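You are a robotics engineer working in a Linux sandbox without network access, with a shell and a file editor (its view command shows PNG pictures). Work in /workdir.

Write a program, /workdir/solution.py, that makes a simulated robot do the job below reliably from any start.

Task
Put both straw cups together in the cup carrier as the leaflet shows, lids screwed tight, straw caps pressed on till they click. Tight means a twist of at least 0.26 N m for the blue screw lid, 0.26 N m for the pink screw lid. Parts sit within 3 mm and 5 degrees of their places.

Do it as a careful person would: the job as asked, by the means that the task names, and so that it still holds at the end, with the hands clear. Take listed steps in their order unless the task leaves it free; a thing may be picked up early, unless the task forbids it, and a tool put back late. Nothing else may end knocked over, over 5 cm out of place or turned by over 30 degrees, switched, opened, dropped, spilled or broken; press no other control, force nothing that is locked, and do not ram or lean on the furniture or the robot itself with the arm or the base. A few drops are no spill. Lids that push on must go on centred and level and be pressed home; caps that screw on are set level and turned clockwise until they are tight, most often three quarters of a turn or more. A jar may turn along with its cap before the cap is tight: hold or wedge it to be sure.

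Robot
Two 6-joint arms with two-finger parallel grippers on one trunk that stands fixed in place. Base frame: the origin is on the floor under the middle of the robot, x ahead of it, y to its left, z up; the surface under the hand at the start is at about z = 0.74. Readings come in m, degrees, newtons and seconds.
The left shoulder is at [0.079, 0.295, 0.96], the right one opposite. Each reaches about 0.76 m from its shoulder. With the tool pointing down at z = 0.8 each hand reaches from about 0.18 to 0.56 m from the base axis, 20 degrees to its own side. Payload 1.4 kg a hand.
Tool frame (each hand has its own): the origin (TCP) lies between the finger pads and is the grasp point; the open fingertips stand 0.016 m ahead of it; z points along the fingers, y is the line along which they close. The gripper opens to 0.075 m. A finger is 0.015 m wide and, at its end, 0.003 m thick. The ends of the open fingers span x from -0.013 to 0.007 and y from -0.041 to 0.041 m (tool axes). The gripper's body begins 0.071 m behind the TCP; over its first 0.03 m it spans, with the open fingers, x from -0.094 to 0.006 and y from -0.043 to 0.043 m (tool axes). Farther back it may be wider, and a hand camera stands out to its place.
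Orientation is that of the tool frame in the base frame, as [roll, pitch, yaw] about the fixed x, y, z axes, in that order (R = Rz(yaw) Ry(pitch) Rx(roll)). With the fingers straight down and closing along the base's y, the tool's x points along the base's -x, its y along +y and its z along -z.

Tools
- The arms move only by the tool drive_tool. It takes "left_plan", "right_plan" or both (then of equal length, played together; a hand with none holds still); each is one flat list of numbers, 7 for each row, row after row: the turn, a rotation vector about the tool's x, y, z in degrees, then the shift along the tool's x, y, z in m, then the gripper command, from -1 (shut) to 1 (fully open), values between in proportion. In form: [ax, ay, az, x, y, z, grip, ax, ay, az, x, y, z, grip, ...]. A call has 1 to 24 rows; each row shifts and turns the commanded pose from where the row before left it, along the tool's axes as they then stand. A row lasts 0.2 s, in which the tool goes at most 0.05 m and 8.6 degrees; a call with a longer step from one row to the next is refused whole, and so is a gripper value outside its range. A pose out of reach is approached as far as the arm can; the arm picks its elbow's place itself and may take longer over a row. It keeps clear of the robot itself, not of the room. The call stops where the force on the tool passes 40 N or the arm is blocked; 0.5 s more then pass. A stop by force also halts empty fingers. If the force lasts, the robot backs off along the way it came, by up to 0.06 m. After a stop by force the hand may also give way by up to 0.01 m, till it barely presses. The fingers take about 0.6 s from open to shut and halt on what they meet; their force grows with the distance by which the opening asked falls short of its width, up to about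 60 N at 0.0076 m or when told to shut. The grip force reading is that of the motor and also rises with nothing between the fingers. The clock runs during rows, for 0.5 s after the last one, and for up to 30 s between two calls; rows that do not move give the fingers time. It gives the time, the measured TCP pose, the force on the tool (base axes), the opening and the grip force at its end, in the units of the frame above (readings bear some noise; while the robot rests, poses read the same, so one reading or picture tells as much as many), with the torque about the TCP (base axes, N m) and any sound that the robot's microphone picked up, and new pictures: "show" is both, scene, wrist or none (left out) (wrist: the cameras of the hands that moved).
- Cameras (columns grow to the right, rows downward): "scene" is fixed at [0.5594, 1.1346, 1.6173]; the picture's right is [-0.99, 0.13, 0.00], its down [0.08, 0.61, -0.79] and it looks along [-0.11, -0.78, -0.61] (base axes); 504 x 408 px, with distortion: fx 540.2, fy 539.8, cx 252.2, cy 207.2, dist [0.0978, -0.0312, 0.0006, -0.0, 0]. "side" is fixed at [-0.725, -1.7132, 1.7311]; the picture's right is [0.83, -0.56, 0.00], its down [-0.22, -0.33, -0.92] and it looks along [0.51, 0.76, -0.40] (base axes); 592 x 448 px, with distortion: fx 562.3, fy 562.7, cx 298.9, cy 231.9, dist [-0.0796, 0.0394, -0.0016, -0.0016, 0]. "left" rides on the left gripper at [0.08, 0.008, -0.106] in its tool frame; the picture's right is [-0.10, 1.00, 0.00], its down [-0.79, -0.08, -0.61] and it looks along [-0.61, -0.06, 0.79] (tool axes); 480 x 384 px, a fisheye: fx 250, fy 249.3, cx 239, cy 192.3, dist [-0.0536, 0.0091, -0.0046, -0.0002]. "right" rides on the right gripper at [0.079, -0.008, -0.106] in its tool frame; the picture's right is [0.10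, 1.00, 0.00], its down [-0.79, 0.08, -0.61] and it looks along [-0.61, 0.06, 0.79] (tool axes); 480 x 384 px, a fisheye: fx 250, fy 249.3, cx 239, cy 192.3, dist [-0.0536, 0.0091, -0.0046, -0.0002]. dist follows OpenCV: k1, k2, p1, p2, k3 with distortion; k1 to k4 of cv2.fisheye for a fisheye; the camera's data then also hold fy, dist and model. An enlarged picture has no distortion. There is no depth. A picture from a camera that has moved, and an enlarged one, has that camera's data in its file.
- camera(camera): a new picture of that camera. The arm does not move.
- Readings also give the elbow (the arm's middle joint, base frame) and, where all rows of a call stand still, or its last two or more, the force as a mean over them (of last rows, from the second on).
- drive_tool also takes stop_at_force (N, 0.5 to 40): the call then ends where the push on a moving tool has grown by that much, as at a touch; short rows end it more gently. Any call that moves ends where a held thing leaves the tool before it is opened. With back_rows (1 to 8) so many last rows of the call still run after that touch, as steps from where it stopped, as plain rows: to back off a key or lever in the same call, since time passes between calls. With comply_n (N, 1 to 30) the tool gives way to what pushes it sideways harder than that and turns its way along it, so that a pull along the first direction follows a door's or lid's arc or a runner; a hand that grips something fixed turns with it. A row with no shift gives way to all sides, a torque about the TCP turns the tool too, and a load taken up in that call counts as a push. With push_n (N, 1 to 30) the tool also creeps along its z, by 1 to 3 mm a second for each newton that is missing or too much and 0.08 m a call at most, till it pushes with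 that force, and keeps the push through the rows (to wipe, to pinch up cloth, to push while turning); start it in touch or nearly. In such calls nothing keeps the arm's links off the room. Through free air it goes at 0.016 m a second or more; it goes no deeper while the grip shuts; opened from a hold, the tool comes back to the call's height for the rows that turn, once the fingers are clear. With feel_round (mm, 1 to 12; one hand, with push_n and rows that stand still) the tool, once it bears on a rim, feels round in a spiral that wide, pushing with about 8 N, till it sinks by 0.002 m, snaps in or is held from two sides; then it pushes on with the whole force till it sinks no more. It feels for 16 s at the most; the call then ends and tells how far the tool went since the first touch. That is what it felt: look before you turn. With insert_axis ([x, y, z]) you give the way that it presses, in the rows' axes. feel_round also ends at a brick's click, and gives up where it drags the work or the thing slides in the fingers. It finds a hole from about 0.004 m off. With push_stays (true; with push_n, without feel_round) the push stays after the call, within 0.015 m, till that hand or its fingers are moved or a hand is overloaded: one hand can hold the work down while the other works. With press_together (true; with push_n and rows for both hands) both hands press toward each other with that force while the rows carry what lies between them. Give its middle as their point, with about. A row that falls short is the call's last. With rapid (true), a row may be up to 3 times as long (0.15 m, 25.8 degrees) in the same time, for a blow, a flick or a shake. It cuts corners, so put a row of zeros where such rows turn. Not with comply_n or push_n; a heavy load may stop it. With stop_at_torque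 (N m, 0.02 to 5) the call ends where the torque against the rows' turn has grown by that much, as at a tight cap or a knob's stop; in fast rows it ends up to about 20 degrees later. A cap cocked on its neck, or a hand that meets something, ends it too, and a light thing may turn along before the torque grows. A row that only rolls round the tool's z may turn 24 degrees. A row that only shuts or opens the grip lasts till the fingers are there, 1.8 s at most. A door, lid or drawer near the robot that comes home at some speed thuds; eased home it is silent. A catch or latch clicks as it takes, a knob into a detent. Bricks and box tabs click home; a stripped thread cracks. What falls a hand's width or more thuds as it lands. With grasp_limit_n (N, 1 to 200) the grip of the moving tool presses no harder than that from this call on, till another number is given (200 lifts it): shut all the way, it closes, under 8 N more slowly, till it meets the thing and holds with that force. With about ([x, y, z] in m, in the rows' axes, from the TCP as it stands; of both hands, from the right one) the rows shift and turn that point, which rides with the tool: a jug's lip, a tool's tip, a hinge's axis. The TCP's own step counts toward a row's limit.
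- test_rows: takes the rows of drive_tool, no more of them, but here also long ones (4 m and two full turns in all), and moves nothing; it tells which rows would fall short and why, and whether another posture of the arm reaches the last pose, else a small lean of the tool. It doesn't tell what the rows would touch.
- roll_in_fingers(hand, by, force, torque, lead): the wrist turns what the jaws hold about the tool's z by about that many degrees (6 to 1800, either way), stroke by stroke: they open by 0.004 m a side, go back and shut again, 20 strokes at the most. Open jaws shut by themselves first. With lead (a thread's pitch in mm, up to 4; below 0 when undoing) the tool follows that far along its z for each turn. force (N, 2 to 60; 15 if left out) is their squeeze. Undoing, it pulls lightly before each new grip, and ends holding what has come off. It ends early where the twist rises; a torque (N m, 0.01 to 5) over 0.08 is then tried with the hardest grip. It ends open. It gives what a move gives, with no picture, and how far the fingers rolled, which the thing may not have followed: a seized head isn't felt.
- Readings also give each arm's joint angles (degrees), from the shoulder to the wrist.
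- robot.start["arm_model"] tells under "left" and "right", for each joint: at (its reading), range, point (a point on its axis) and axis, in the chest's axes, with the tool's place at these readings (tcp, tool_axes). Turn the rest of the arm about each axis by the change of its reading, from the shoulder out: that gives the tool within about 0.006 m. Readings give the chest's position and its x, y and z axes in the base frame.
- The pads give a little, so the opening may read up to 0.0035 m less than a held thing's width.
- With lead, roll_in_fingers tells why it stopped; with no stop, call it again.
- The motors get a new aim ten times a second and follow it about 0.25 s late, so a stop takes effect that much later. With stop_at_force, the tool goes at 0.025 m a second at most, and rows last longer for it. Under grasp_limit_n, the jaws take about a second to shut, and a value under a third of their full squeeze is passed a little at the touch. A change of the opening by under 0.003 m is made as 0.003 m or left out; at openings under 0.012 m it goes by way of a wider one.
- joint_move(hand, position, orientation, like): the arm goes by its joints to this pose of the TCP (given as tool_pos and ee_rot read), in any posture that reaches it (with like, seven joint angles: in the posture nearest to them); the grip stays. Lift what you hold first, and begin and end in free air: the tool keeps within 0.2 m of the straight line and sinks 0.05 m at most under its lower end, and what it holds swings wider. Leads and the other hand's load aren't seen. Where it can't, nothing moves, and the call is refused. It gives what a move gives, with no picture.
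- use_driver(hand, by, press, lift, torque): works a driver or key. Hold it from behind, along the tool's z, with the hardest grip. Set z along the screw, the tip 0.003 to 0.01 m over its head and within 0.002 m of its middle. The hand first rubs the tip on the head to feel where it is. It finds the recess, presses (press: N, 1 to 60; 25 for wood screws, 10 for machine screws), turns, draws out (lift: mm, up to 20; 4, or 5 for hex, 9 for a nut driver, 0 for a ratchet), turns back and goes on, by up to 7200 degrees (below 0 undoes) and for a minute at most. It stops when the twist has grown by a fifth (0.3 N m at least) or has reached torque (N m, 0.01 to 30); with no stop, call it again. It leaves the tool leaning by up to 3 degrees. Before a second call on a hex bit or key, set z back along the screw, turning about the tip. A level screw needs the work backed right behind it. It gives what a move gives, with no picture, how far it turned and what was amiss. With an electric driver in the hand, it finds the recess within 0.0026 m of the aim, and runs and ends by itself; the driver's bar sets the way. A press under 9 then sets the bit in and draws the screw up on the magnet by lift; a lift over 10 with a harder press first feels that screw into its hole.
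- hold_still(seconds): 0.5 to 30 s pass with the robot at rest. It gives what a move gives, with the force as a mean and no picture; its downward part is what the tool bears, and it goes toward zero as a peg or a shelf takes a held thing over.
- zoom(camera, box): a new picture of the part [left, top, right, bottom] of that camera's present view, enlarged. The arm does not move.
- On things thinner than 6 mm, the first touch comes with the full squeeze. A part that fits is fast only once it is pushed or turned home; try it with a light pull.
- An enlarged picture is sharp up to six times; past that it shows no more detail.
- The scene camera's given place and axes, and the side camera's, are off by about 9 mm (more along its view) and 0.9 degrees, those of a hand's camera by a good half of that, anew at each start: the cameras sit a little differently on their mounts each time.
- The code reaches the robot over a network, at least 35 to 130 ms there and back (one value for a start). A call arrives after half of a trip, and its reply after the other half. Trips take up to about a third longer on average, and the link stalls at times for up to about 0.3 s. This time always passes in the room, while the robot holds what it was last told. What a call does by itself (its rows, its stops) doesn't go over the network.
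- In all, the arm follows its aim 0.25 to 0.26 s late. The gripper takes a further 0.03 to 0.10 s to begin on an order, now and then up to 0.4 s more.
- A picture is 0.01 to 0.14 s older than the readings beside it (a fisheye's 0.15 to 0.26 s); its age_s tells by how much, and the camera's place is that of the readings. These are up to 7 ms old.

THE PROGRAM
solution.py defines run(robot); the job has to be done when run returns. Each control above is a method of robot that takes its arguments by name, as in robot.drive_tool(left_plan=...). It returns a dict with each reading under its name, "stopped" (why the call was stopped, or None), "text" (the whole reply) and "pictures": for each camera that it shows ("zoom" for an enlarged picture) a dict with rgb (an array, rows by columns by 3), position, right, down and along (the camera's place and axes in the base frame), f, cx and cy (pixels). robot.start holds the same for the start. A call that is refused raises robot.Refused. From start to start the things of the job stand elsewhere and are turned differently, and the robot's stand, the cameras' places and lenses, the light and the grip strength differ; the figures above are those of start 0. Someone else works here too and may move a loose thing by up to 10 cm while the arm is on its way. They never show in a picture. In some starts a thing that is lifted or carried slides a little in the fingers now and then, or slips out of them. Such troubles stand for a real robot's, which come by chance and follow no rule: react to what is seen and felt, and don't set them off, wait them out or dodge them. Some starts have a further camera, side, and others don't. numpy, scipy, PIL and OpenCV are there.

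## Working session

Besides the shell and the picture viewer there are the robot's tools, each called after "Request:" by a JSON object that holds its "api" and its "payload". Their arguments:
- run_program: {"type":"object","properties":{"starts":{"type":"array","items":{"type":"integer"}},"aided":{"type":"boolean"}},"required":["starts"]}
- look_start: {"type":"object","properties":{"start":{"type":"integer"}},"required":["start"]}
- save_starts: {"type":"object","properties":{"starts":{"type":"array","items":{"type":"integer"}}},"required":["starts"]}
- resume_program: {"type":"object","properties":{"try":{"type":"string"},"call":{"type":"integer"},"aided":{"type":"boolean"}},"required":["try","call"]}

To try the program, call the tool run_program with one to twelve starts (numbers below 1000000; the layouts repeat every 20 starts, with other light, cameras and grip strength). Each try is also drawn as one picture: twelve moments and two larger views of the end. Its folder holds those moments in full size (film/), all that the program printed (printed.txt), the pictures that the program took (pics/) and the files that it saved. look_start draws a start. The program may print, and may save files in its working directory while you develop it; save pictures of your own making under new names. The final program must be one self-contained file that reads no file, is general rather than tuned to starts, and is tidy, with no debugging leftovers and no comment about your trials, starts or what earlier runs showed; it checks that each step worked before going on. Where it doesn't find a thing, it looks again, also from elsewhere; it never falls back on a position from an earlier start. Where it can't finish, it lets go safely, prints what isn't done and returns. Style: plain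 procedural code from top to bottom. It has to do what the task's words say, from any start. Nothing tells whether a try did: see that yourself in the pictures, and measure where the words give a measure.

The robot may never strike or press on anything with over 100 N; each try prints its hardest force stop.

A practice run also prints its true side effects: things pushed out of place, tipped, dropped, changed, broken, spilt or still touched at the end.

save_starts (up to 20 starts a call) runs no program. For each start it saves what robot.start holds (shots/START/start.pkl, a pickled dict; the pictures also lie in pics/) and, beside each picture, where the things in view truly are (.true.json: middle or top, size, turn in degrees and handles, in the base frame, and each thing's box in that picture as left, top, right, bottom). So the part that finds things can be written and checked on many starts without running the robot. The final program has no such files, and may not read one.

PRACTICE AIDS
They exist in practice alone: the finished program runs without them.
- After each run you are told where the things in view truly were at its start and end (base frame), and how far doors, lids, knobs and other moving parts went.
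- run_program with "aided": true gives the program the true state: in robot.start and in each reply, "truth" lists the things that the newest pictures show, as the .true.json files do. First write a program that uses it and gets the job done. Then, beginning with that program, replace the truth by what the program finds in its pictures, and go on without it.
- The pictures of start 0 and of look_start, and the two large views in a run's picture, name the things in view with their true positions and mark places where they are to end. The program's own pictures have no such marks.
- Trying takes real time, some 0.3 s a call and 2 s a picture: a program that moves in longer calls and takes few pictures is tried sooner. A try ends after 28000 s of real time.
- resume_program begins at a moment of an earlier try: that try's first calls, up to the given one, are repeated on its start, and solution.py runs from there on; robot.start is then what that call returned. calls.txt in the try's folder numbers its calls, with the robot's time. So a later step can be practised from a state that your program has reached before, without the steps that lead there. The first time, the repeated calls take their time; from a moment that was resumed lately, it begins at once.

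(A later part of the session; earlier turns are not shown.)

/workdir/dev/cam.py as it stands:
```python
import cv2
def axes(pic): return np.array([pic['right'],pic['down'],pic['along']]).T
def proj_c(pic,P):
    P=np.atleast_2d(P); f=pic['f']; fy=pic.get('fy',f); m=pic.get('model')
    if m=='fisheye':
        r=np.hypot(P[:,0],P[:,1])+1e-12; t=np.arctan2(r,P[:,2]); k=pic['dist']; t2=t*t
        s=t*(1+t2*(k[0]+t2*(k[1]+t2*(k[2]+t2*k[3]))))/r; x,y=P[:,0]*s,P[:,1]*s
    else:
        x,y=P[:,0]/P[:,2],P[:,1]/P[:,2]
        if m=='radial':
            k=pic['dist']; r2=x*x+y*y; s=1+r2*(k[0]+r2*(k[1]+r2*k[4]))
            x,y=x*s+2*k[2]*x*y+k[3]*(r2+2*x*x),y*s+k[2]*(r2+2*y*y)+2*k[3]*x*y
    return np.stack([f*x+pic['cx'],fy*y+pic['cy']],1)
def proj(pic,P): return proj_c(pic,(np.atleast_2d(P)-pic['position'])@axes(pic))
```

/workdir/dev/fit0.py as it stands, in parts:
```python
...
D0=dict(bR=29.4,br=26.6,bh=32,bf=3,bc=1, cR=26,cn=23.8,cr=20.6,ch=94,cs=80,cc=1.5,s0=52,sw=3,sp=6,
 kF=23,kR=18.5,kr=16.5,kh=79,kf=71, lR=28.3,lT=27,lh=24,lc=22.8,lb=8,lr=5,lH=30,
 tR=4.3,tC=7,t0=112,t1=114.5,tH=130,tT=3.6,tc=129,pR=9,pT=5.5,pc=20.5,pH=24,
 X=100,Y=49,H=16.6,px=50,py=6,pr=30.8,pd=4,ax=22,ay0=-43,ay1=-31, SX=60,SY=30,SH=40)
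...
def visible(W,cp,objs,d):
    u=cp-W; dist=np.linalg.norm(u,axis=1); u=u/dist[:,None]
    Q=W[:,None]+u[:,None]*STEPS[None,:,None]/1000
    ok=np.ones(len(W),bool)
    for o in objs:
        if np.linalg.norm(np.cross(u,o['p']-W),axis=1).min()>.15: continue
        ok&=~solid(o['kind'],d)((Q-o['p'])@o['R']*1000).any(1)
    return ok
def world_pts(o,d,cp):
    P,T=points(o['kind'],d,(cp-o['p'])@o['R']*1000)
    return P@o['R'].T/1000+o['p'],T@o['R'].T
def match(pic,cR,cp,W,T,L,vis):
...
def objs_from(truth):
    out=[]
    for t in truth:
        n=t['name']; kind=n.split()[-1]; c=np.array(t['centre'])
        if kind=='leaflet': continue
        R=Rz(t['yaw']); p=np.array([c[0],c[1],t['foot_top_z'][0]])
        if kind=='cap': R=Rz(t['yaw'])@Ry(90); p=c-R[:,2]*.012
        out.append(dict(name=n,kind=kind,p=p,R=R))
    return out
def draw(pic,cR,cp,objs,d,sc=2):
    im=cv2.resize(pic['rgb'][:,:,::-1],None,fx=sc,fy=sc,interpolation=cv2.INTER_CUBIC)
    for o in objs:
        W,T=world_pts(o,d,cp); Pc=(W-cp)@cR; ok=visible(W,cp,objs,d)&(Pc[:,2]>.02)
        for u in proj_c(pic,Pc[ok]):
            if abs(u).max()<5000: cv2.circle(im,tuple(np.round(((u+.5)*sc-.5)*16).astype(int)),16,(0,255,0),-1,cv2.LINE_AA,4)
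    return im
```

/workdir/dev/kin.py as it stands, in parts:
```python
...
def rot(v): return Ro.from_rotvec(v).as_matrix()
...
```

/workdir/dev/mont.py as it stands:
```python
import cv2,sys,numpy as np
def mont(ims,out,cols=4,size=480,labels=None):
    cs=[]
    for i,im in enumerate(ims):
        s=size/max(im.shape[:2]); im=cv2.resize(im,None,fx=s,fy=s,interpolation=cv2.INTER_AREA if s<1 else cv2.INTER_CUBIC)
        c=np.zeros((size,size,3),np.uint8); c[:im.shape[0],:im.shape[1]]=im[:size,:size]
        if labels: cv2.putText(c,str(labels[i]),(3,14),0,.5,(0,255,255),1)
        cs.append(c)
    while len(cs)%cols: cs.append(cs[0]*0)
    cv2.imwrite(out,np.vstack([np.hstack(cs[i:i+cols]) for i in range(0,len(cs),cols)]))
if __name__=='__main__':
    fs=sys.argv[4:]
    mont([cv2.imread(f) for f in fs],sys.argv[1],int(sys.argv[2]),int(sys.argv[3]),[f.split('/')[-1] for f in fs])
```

View /workdir/v/z.png

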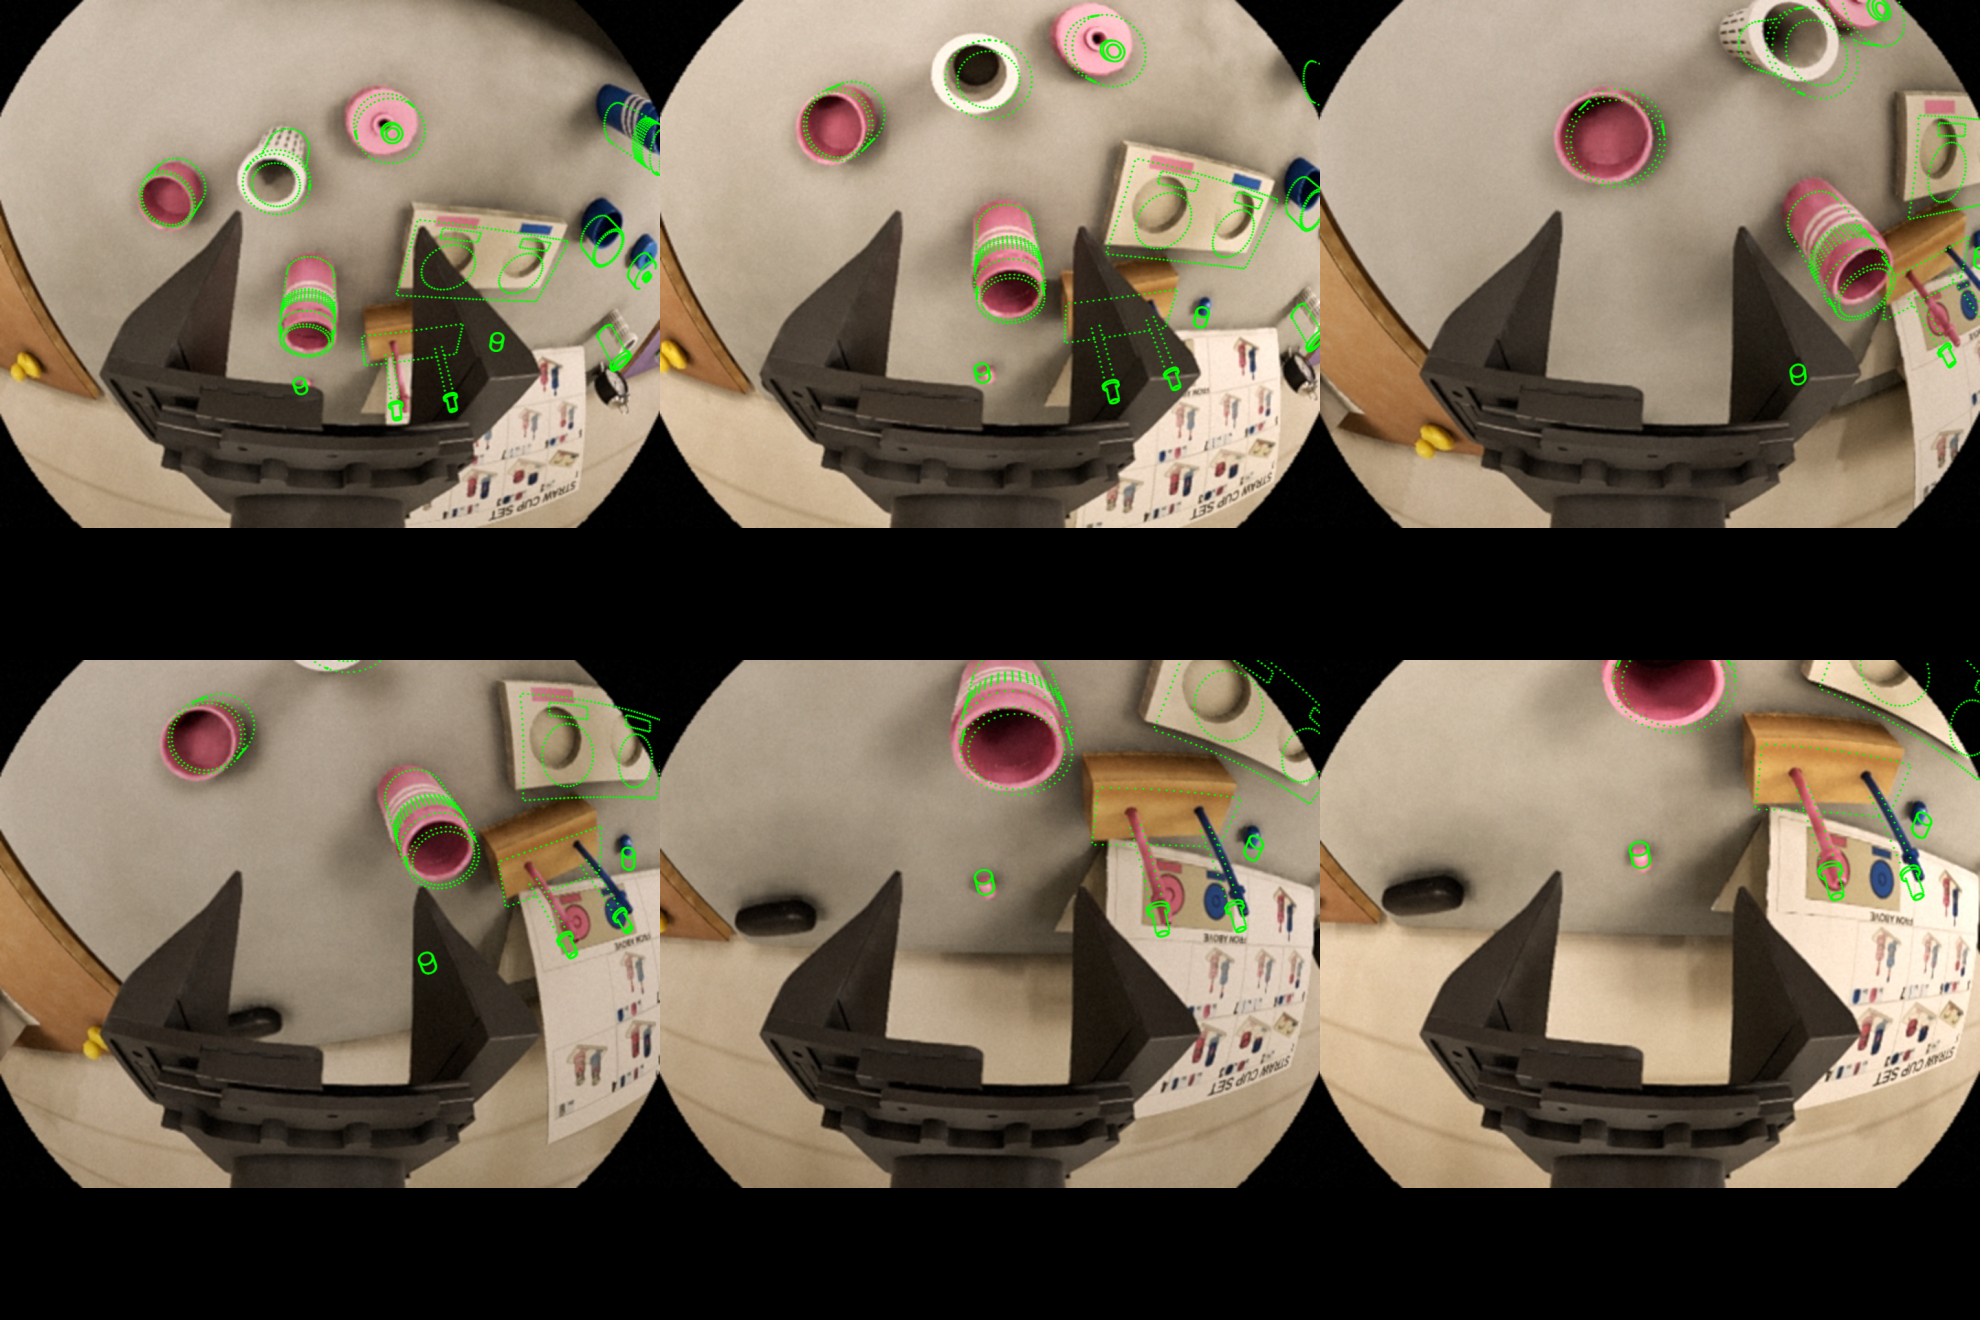

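```bash
cd /workdir; sed -i "s/R=Rz(t\['yaw'\])@Ry(90)/R=Rz(t['yaw'])@Ry(-90)/" dev/fit0.py; cat >> dev/fit0.py <<'E'
def fit_cam(pics,cR,cp,objs,d,Ls,nrot=0):
    cR0,cp0=cR,cp
    for it,L in enumerate(Ls):
        J=[];e=[];w=[]
        WT=[world_pts(o,d,cp) for o in objs]; W=np.vstack([a for a,b in WT]); T=np.vstack([b for a,b in WT])
        if it%3==0: vis=visible(W,cp,objs,d)
        for pic in pics:
            k=np.sqrt(pic['f']/250)
            ok,tg,n,uv,wt=match(pic,cR,cp,W,T,L*k,vis); X=W[ok];n=n[ok];uv=uv[ok]
            cols=[]
            for j in range(6):
                x=np.zeros(6);x[j]=1e-5
                cols.append(((proj_c(pic,(X-cp-x[3:])@(rot(x[:3])@cR))-uv)*n).sum(1)/1e-5)
            J.append(np.array(cols).T/k);e.append(((tg[ok]-uv)*n).sum(1)/k);w.append(wt[ok])
        J=np.vstack(J);e=np.concatenate(e);w0=np.concatenate(w);x=np.zeros(6)
        pr=np.array([1/.05]*3+[1/(.0003 if it<nrot else .01)]*3)**2*L
        x0=np.r_[Ro.from_matrix(cR0@cR.T).as_rotvec(),cp0-cp]
        for k in range(6):
            r=e-J@x; w=w0/(1+(r/(L*.25))**2)
            x=np.linalg.solve(J.T@(J*w[:,None])+np.diag(pr),J.T@(w*e)+pr*x0)
        cR=rot(x[:3])@cR;cp=cp+x[3:]
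    return cR,cp,np.median(abs(r)),(abs(r)<.7).sum()
def colour_maps(pic):
    v=pic['rgb'].astype(np.float32); s=v.sum(2)+20
    return np.clip((v[...,2]-v[...,0])/s*5,0,1),np.clip(((v[...,0]-v[...,1])/s-.06)*10,0,1)*((v[...,2]-v[...,1])/s>-.03)
def coarse_cam(pic,cR,cp,objs):
    B,P=colour_maps(pic); X=[];c=[]
    for o in objs:
        if o['name'][:4] in('blue','pink'):
            h={'cup':.047,'straw':.09}.get(o['kind'],.014)
            X.append(o['p']+o['R'][:,2]*h);c.append(o['name'][:4]=='pink')
    X=np.array(X);c=np.array(c); best=None
    M=[cv2.GaussianBlur(m.astype(np.float32),(0,0),7) for m in(B,P)]
    g=np.radians(np.arange(-8,8.1,1))
    rs=Ro.from_rotvec(np.array(np.meshgrid(g,g,g)).reshape(3,-1).T)
    Pc=np.einsum('nj,kji->kni',X-cp,rs.as_matrix()@cR); uv=proj_c(pic,Pc.reshape(-1,3)).reshape(len(rs),-1,2).astype(np.float32)
    sc=np.where(c,cv2.remap(M[1],uv[...,0],uv[...,1],1),cv2.remap(M[0],uv[...,0],uv[...,1],1))
    sc=np.sqrt(sc).sum(1)-rs.magnitude()**2*10
    return rs[int(sc.argmax())].as_matrix()@cR
E
cat > dev/t2.py <<'E'
exec(open('/workdir/dev/fit0.py').read())
import json
objs=objs_from(json.load(open('shots/5/pics/000_scene.true.json'))['things'])
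stops=[]
for f in('runs/004_start5/log.pkl','runs/003_start5/log.pkl'):
  for r in pickle.load(open(f,'rb')):
    if 'right' in r.get('pictures',{}): stops.append(dict(r=r,pics=[r['pictures']['right']]))
    elif 'zoom' in r.get('pictures',{}) and r['name']!='hand': stops[-1]['pics'].append(r['pictures']['zoom'])
ims=[]
for s in stops:
    pic=s['pics'][0]; cR=coarse_cam(pic,axes(pic),pic['position'],objs)
    cR,cp,m,n=fit_cam([pic],cR,pic['position'],objs,D0,[8,8,6,6,5,4,4,3,3,3,2,2],1)
    s['cR'],s['cp']=cR,cp
    print(s['r']['right_joint angles'],np.degrees(Ro.from_matrix(cR@axes(pic).T).as_rotvec()),(cp-pic['position'])*1000,m,n)
    ims.append(draw(pic,cR,cp,objs,D0))
pickle.dump(stops,open('dev/stops.pkl','wb'))
mont(ims[:12],'v/z.png',4,480)
E
time python3 dev/t2.py
```

```text
[-5.6, 10.5, 0.0, 105.7, 63.2, 89.9, -5.3] [ 1.3385  0.2492 -2.7067] [4.2097 3.4027 3.5169] 0.5545766736996257 1167
[-8.6, 29.0, 0.0, 85.9, 64.6, 89.9, -8.4] [ 1.3211  0.4999 -2.6164] [4.8026 4.2971 2.5636] 0.545369022347066 897
[-23.5, 40.0, 0.0, 77.4, 62.8, 90.1, -4.2] [ 1.817   0.2739 -2.6562] [6.2456 2.4657 3.4708] 0.5273628854295316 563
[-14.4, 33.4, 0.0, 76.1, 62.3, 90.5, 5.3] [ 2.1205  2.9752 -1.5654] [ 5.2392 -9.2509 -6.5875] 0.9081716583108526 260
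[-5.4, 33.0, 0.0, 81.6, 40.9, 88.1, -4.2] [ 2.312   1.4895 -2.129 ] [4.0059 1.1318 3.8074] 0.5022869362703182 605
[-4.5, 38.7, 0.0, 70.9, 44.8, 88.2, -4.1] [ 2.1027  1.7665 -2.0863] [4.4406 0.9373 5.8294] 0.5103184804821967 444
[5.8, 25.6, 0.0, 83.7, 46.3, 86.5, -7.9] [ 1.4931  1.5134 -2.3856] [2.9886 2.9389 3.8708] 0.5215018284272709 749
[15.1, 34.2, 0.0, 84.2, 41.6, 89.8, -0.2] [ 1.0084  1.9499 -2.3978] [3.3472 1.341  4.7385] 0.4991312687107166 666
[25.8, 34.2, 0.0, 79.7, 46.9, 89.8, 0.5] [ 0.608   2.1173 -2.2442] [ 2.7418 -0.0491  3.3758] 0.48078669648950456 783
[24.8, 45.7, 0.0, 78.3, 21.2, 90.1, 0.1] [ 0.9809  2.506  -1.5188] [ 0.8299 -0.6857  3.4901] 0.5354535718482607 305
[22.5, 39.3, 0.0, 72.3, 69.9, 89.9, 1.8] [-1.4605  2.4371 -5.2753] [1.2814 5.8313 0.6705] 0.8809871398693088 312
[22.5, 39.2, 0.0, 72.3, 69.9, 89.9, 1.8] [-0.7095  3.313  -4.8621] [5.774  2.2726 0.9962] 0.814722237805076 370
[22.5, 39.2, 0.0, 72.3, 69.9, 89.9, 1.8] [-1.7117  2.1961 -5.3211] [-0.3393  7.5209  1.2038] 0.8521863523246124 327
[22.5, 39.2, 0.0, 72.3, 69.9, 89.9, 1.8] [ 0.2464  1.4687 -2.553 ] [5.4072 1.8118 2.7021] 0.4936195536646353 1077
[22.5, 39.2, 0.0, 72.3, 69.9, 89.9, 1.8] [ 0.2332  1.3836 -2.5753] [4.9907 1.9316 2.5647] 0.4655712944155027 1093
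[22.5, 39.0, 0.0, 72.3, 69.9, 89.9, 2.1] [ 1.4036  3.7399 -1.664 ] [ 6.8938 -0.6295 -4.765 ] 0.8440952770307606 389
[22.5, 39.0, 0.0, 72.2, 69.9, 89.9, 2.1] [ 0.2003  4.4421 -1.0494] [ 7.7336 -3.082  -7.4908] 0.8036162543943659 304
[15.2, 24.2, 0.0, 92.4, 63.1, 89.6, 14.9] [ 0.3895  1.3023 -2.8914] [4.4715 0.2442 7.3279] 0.499215255872806 1123
[18.3, 31.9, 0.0, 88.1, 60.0, 89.6, 18.1] [ 0.391   1.4066 -2.7862] [ 6.0097 -0.7397  4.3933] 0.5219534580940193 902
[19.4, 20.7, 0.0, 106.0, 34.3, 86.8, -9.5] [ 0.6556  2.4876 -3.0525] [0.398 1.762 4.469] 0.483459277077239 751
[25.1, 32.3, 0.0, 87.7, 59.4, 89.5, -54.5] [ 0.6574  0.9661 -3.3758] [-5.4234 -2.3893 -0.2484] 0.5935801786363494 619
[13.7, 31.5, 0.0, 90.5, 59.1, 90.0, 72.9] [ 0.0645  2.0106 -1.8216] [10.0521 -3.5047  3.3925] 0.5699811775336218 572
[17.7, 34.7, 0.0, 65.7, 79.1, 90.0, 18.2] [ 0.282   1.1575 -3.5222] [6.9017 2.5945 3.7372] 0.5353558293615779 1214
[15.7, 35.0, 0.0, 69.5, 87.5, 87.0, 15.5] [-0.2393  0.7575 -2.7821] [6.8906 3.2509 2.981 ] 0.5501524168233377 1169
[15.7, 35.0, 0.0, 69.5, 87.7, 86.8, 15.4] [-0.3625  0.8403 -2.7739] [7.3144 4.2348 3.3986] 0.5341449490295651 1262
[15.7, 35.0, 0.0, 69.5, 87.7, 86.8, 15.4] [-0.3381  0.8432 -2.7829] [7.3338 3.977  3.3112] 0.5314216840272015 1262
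real	0m27.940s
user	0m26.941s
sys	0m0.955s
```

View /workdir/v/z.png

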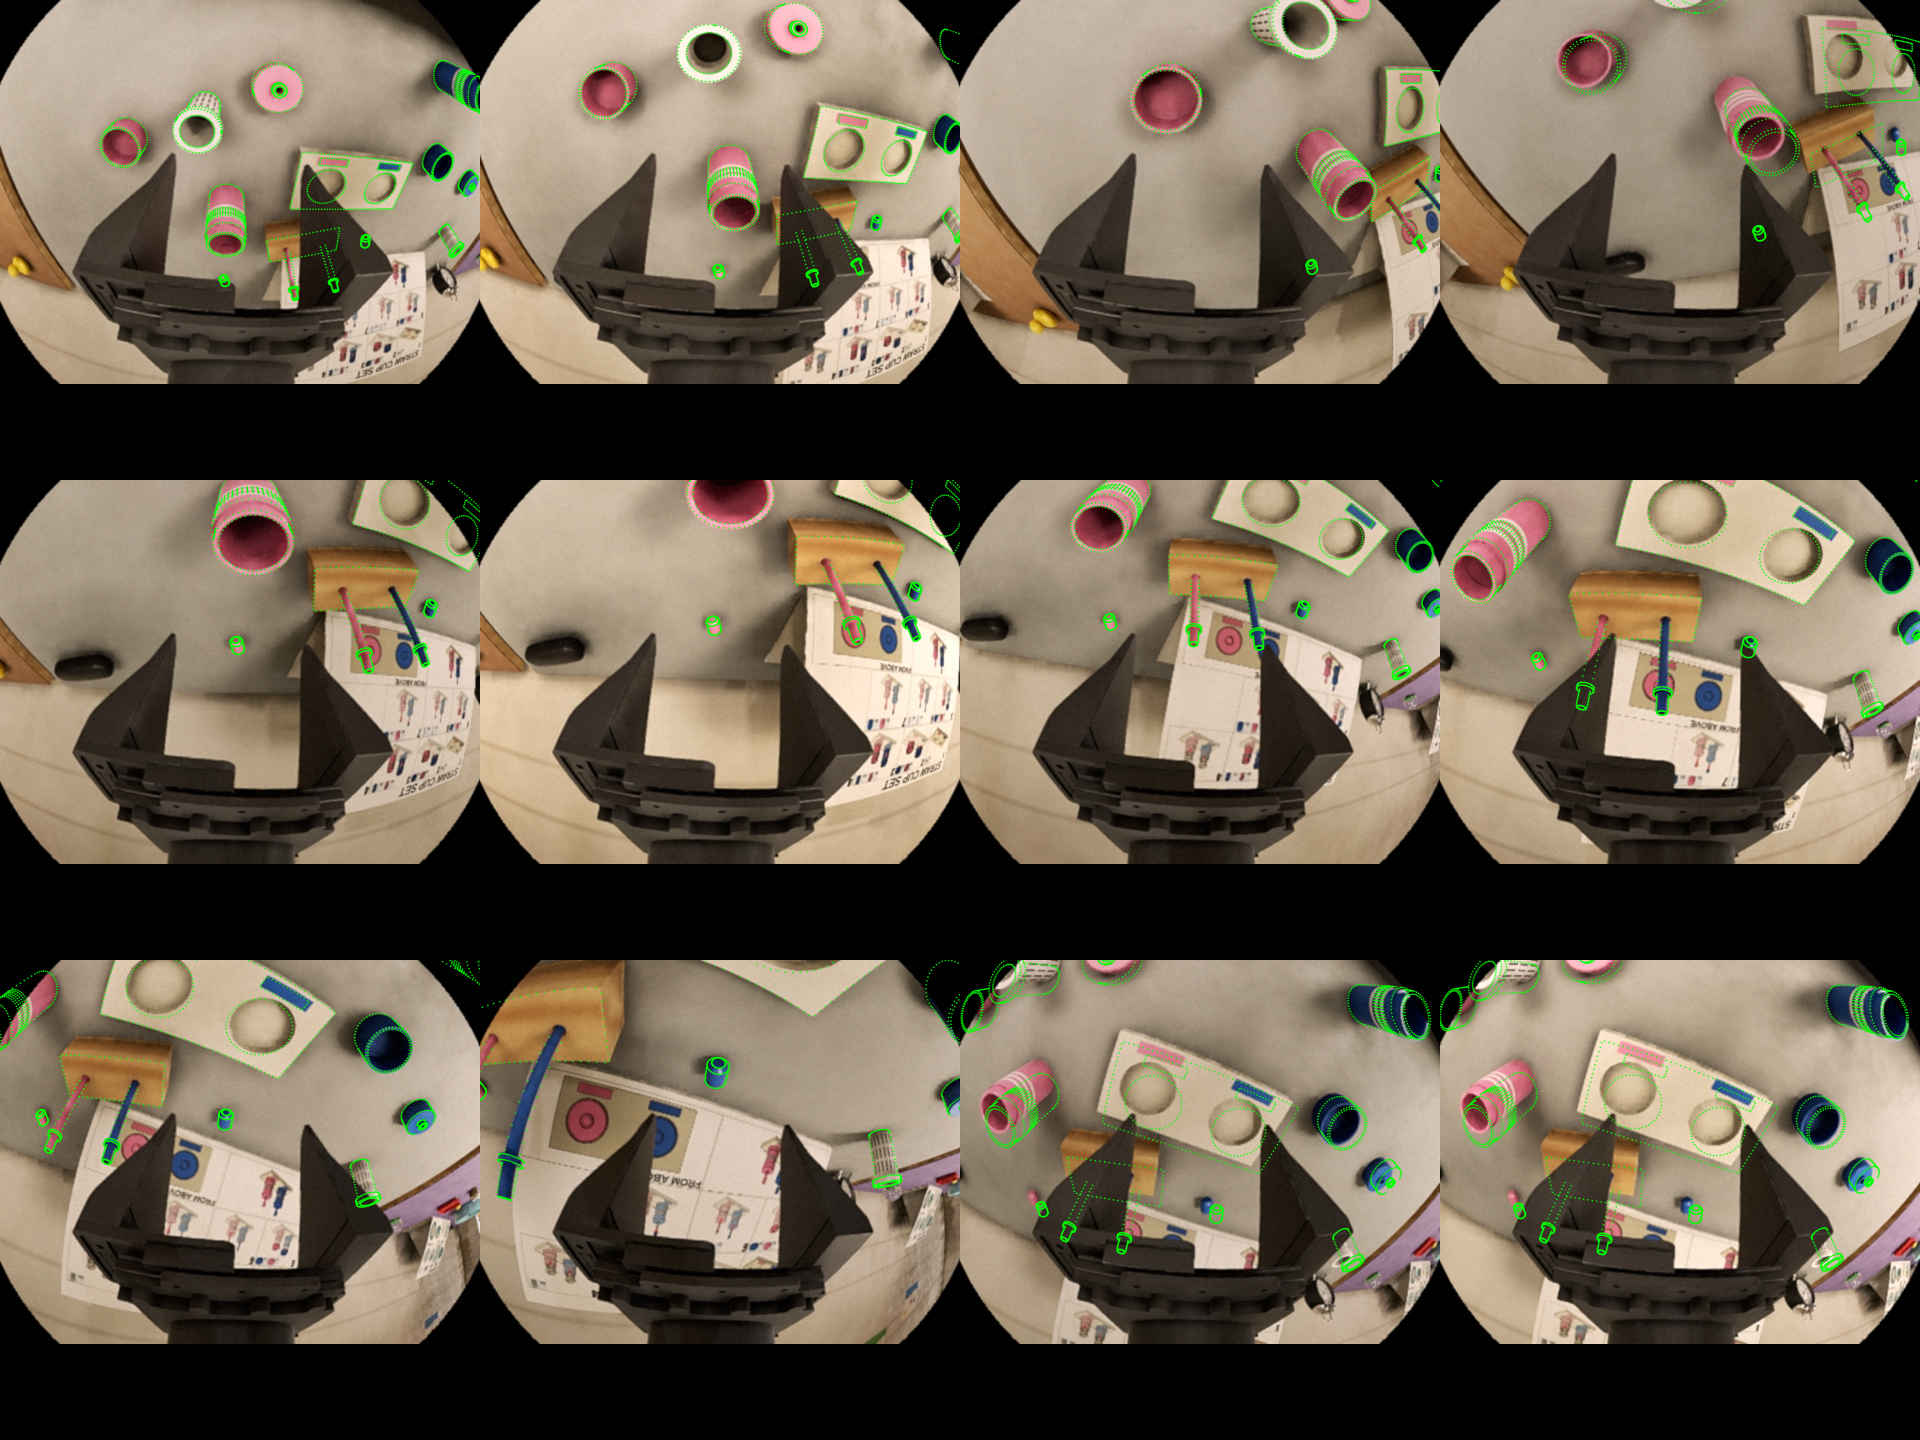

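```bash
cd /workdir; cat > dev/t3.py <<'E'
exec(open('/workdir/dev/fit0.py').read())
import json,copy
objs=objs_from(json.load(open('shots/5/pics/000_scene.true.json'))['things'])
stops=pickle.load(open('dev/stops.pkl','rb'))
d=dict(D0); d.update(py=8,ay0=-43,ay1=-29,s0=50)
for s in stops:
    pic=s['pics'][0]; cR=rot(np.radians([1,1.3,-2.6]))@axes(pic)
    s['cR'],s['cp'],m,n=fit_cam([pic],cR,pic['position']+[.004,.002,.004],objs,d,[6,6,5,4,4,3,3,3,2,2],1)
keys=[k for k in d if k not in('X','bf','SX')]
p0=[o['p'].copy() for o in objs]
ns=len(stops);no=len(objs);N=6*ns+4*no+len(keys)
for it,L in enumerate([4,4,3,3,2.5,2,2,1.5,1.5,1.2,1.2,1]):
    H=np.zeros((N,N));b=np.zeros(N);res=[]
    for i,s in enumerate(stops):
        cR,cp=s['cR'],s['cp']
        for j,o in enumerate(objs):
            W,T=world_pts(o,d,cp)
            if it%4==0: s['vis',j]=visible(W,cp,objs,d)
            dW={}
            for ki,k in enumerate(keys):
                d2=dict(d);d2[k]+=.01;x=(world_pts(o,d2,cp)[0]-W)/.01 if k[0]=={'bumper':'b','cup':'c','basket':'k','lid':'l','straw':'t','cap':'p','stand':'S'}.get(o['kind'],k[0]) or (o['kind']=='cup' and k[0]=='s') else None
                if x is not None and abs(x).max()>0: dW[ki]=x
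            for pic in s['pics']:
                k=(pic['f']/250)**.7
                ok,tg,n,uv,wt=match(pic,cR,cp,W,T,max(L*k,1.8),s['vis',j])
                if ok.sum()<5: continue
                X=W[ok];n=n[ok];uv=uv[ok]
                G=np.array([((proj_c(pic,(X+np.eye(3)[a]*1e-5-cp)@cR)-uv)*n).sum(1)/1e-5 for a in range(3)]).T
                J=np.hstack([-np.cross(X-cp,G),-G,G,np.cross(X-o['p'],G)[:,2:]]+[(G*x[ok]).sum(1)[:,None] for x in dW.values()])
                idx=list(range(6*i,6*i+6))+list(range(6*ns+4*j,6*ns+4*j+4))+[6*ns+4*no+ki for ki in dW]
                e=((tg[ok]-uv)*n).sum(1); w=wt[ok]/(1+(e/(L*k*.4))**2)*(1 if k>1 else .3)
                H[np.ix_(idx,idx)]+=J.T@(J*w[:,None]);b[idx]+=J.T@(w*e);res.append(e)
    for j,o in enumerate(objs):
        a=6*ns+4*j; w=np.array([1/.0001,1/.0001,1/.00002])**2
        H[range(a,a+3),range(a,a+3)]+=w;b[a:a+3]+=w*(p0[j]-o['p']);H[a+3,a+3]+=1e3
    H[range(N-len(keys),N),range(N-len(keys),N)]+=5
    x=np.linalg.solve(H+np.eye(N)*1e-3,b)*1.3
    for i,s in enumerate(stops): s['cR']=rot(x[6*i:6*i+3])@s['cR'];s['cp']=s['cp']+x[6*i+3:6*i+6]
    for j,o in enumerate(objs): a=6*ns+4*j;o['p']=o['p']+x[a:a+3];o['R']=rot([0,0,x[a+3]])@o['R']
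    for ki,k in enumerate(keys): d[k]+=x[6*ns+4*no+ki]
    print(L,np.median(abs(np.concatenate(res))))
print({k:round(float(v),2) for k,v in d.items()})
for j,o in enumerate(objs): print(o['name'],(o['p']-p0[j])*1000)
ims=[]
for s in stops:
    pic=s['pics'][0]
    print(s['r']['right_joint angles'],np.degrees(Ro.from_matrix(s['cR']@axes(pic).T).as_rotvec()),(s['cp']-pic['position'])*1000)
    for pic in s['pics'][1:]: ims.append(draw(pic,s['cR'],s['cp'],objs,d))
pickle.dump((stops,objs,d),open('dev/ba.pkl','wb'))
mont([ims[i] for i in(0,1,2,6,7,8,12,16,17)],'v/z.png',3,660)
E
time python3 dev/t3.py
```

```text
4 0.6822165995544718
4 0.5985026731940428
3 0.5313729233850746
3 0.5078701348825148
2.5 0.4814651533843841
2 0.4549489617181403
2 0.4412945788122826
1.5 0.42272220562373664
1.5 0.42127865551622373
1.2 0.41759171782944665
1.2 0.4140633612794201
1 0.41175444423146007
{'bR': 29.56, 'br': 26.27, 'bh': 31.06, 'bf': 3.0, 'bc': 0.74, 'cR': 26.19, 'cn': 23.98, 'cr': 20.46, 'ch': 92.73, 'cs': 81.75, 'cc': 2.31, 's0': 46.2, 'sw': 4.6, 'sp': 6.81, 'kF': 23.6, 'kR': 19.01, 'kr': 17.09, 'kh': 78.2, 'kf': 68.51, 'lR': 29.18, 'lT': 27.0, 'lh': 24.13, 'lc': 22.16, 'lb': 7.79, 'lr': 3.4, 'lH': 24.04, 'tR': 3.9, 'tC': 6.73, 't0': 111.06, 't1': 113.98, 'tH': 129.04, 'tT': 4.0, 'tc': 129.0, 'pR': 8.96, 'pT': 6.06, 'pc': 18.1, 'pH': 22.37, 'X': 100.0, 'Y': 49.11, 'H': 16.56, 'px': 51.96, 'py': 3.01, 'pr': 30.53, 'pd': 4.0, 'ax': 23.92, 'ay0': -44.69, 'ay1': -31.92, 'SX': 60.0, 'SY': 30.08, 'SH': 40.04}
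cup carrier [-0.0718  0.1169 -0.    ]
blue bumper [-0.0532  0.0656  0.0014]
blue cup [-0.0297 -0.061  -0.0016]
fruit basket [-0.088   0.0531  0.0007]
blue straw [ 0.2832 -0.2794 -0.0089]
pink bumper [ 0.0175  0.118  -0.0013]
pink cup [-0.064  -0.1979  0.0013]
fruit basket [ 0.059  -0.1013  0.0012]
pink straw [0.0166 0.1387 0.0089]
blue screw lid [ 0.0287 -0.0008 -0.0004]
blue straw cap [ 0.1131 -0.2818 -0.0014]
pink screw lid [-0.1066  0.1019  0.0018]
pink straw cap [-0.0261  0.0207 -0.0016]
straw stand [-0.079   0.3074 -0.    ]
[-5.6, 10.5, 0.0, 105.7, 63.2, 89.9, -5.3] [ 1.4102  0.5832 -2.811 ] [3.4046 2.9138 2.9764]
[-8.6, 29.0, 0.0, 85.9, 64.6, 89.9, -8.4] [ 1.5172  0.3826 -2.5531] [3.9531 2.8908 2.4349]
[-23.5, 40.0, 0.0, 77.4, 62.8, 90.1, -4.2] [ 1.9342  0.5028 -2.6145] [6.7483 2.0113 2.7257]
[-14.4, 33.4, 0.0, 76.1, 62.3, 90.5, 5.3] [ 2.2133  0.8606 -2.4965] [5.9943 0.5336 3.4526]
[-5.4, 33.0, 0.0, 81.6, 40.9, 88.1, -4.2] [ 2.1716  1.3612 -2.3315] [2.6837 1.5219 2.6418]
[-4.5, 38.7, 0.0, 70.9, 44.8, 88.2, -4.1] [ 2.2375  1.2668 -2.1914] [2.5363 0.5122 3.2449]
[5.8, 25.6, 0.0, 83.7, 46.3, 86.5, -7.9] [ 1.6619  1.3042 -2.3703] [2.0221 2.2287 3.1081]
[15.1, 34.2, 0.0, 84.2, 41.6, 89.8, -0.2] [ 1.1755  1.6533 -2.2917] [2.1768 0.2473 3.5195]
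[25.8, 34.2, 0.0, 79.7, 46.9, 89.8, 0.5] [ 0.5951  1.7796 -2.2309] [1.4004 0.2828 2.5328]
[24.8, 45.7, 0.0, 78.3, 21.2, 90.1, 0.1] [ 0.6512  3.2433 -1.4085] [ 1.5595 -0.8513  6.8793]
[22.5, 39.3, 0.0, 72.3, 69.9, 89.9, 1.8] [ 0.1928  1.1486 -2.5506] [3.7133 2.5171 2.4828]
[22.5, 39.2, 0.0, 72.3, 69.9, 89.9, 1.8] [ 0.1777  1.1353 -2.559 ] [3.6846 2.5885 2.3677]
[22.5, 39.2, 0.0, 72.3, 69.9, 89.9, 1.8] [ 0.2671  1.1695 -2.4349] [3.7086 1.3899 1.9782]
[22.5, 39.2, 0.0, 72.3, 69.9, 89.9, 1.8] [ 0.1681  1.1221 -2.6005] [3.5774 2.5614 2.2927]
[22.5, 39.2, 0.0, 72.3, 69.9, 89.9, 1.8] [ 0.249   1.1692 -2.4649] [3.7692 1.3878 1.976 ]
[22.5, 39.0, 0.0, 72.3, 69.9, 89.9, 2.1] [ 0.2139  1.1994 -2.5241] [3.9484 2.8087 2.3687]
[22.5, 39.0, 0.0, 72.2, 69.9, 89.9, 2.1] [ 0.1658  1.2745 -2.4769] [3.9613 2.3308 2.2325]
[15.2, 24.2, 0.0, 92.4, 63.1, 89.6, 14.9] [ 0.2734  1.1446 -2.8962] [3.5976 0.9832 6.7862]
[18.3, 31.9, 0.0, 88.1, 60.0, 89.6, 18.1] [ 0.2257  1.1919 -2.8336] [4.9736 0.4171 3.9897]
[19.4, 20.7, 0.0, 106.0, 34.3, 86.8, -9.5] [ 0.7826  2.1305 -3.0396] [-0.8182  1.3647  3.1069]
[25.1, 32.3, 0.0, 87.7, 59.4, 89.5, -54.5] [ 0.5543  1.6062 -3.4591] [-3.2856 -1.6938  0.4298]
[13.7, 31.5, 0.0, 90.5, 59.1, 90.0, 72.9] [-0.0358  0.0768 -2.1446] [ 3.1672 -1.0247 -2.7881]
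[17.7, 34.7, 0.0, 65.7, 79.1, 90.0, 18.2] [ 0.2136  0.9896 -3.5264] [6.0024 3.1472 3.089 ]
[15.7, 35.0, 0.0, 69.5, 87.5, 87.0, 15.5] [-0.357   0.8422 -2.7946] [7.1364 4.3018 2.746 ]
[15.7, 35.0, 0.0, 69.5, 87.7, 86.8, 15.4] [-0.461   0.6623 -2.7839] [6.1475 4.9182 2.9137]
[15.7, 35.0, 0.0, 69.5, 87.7, 86.8, 15.4] [-0.461   0.6545 -2.7951] [6.1421 4.889  2.9165]
real	0m50.588s
user	0m47.418s
sys	0m3.072s
```

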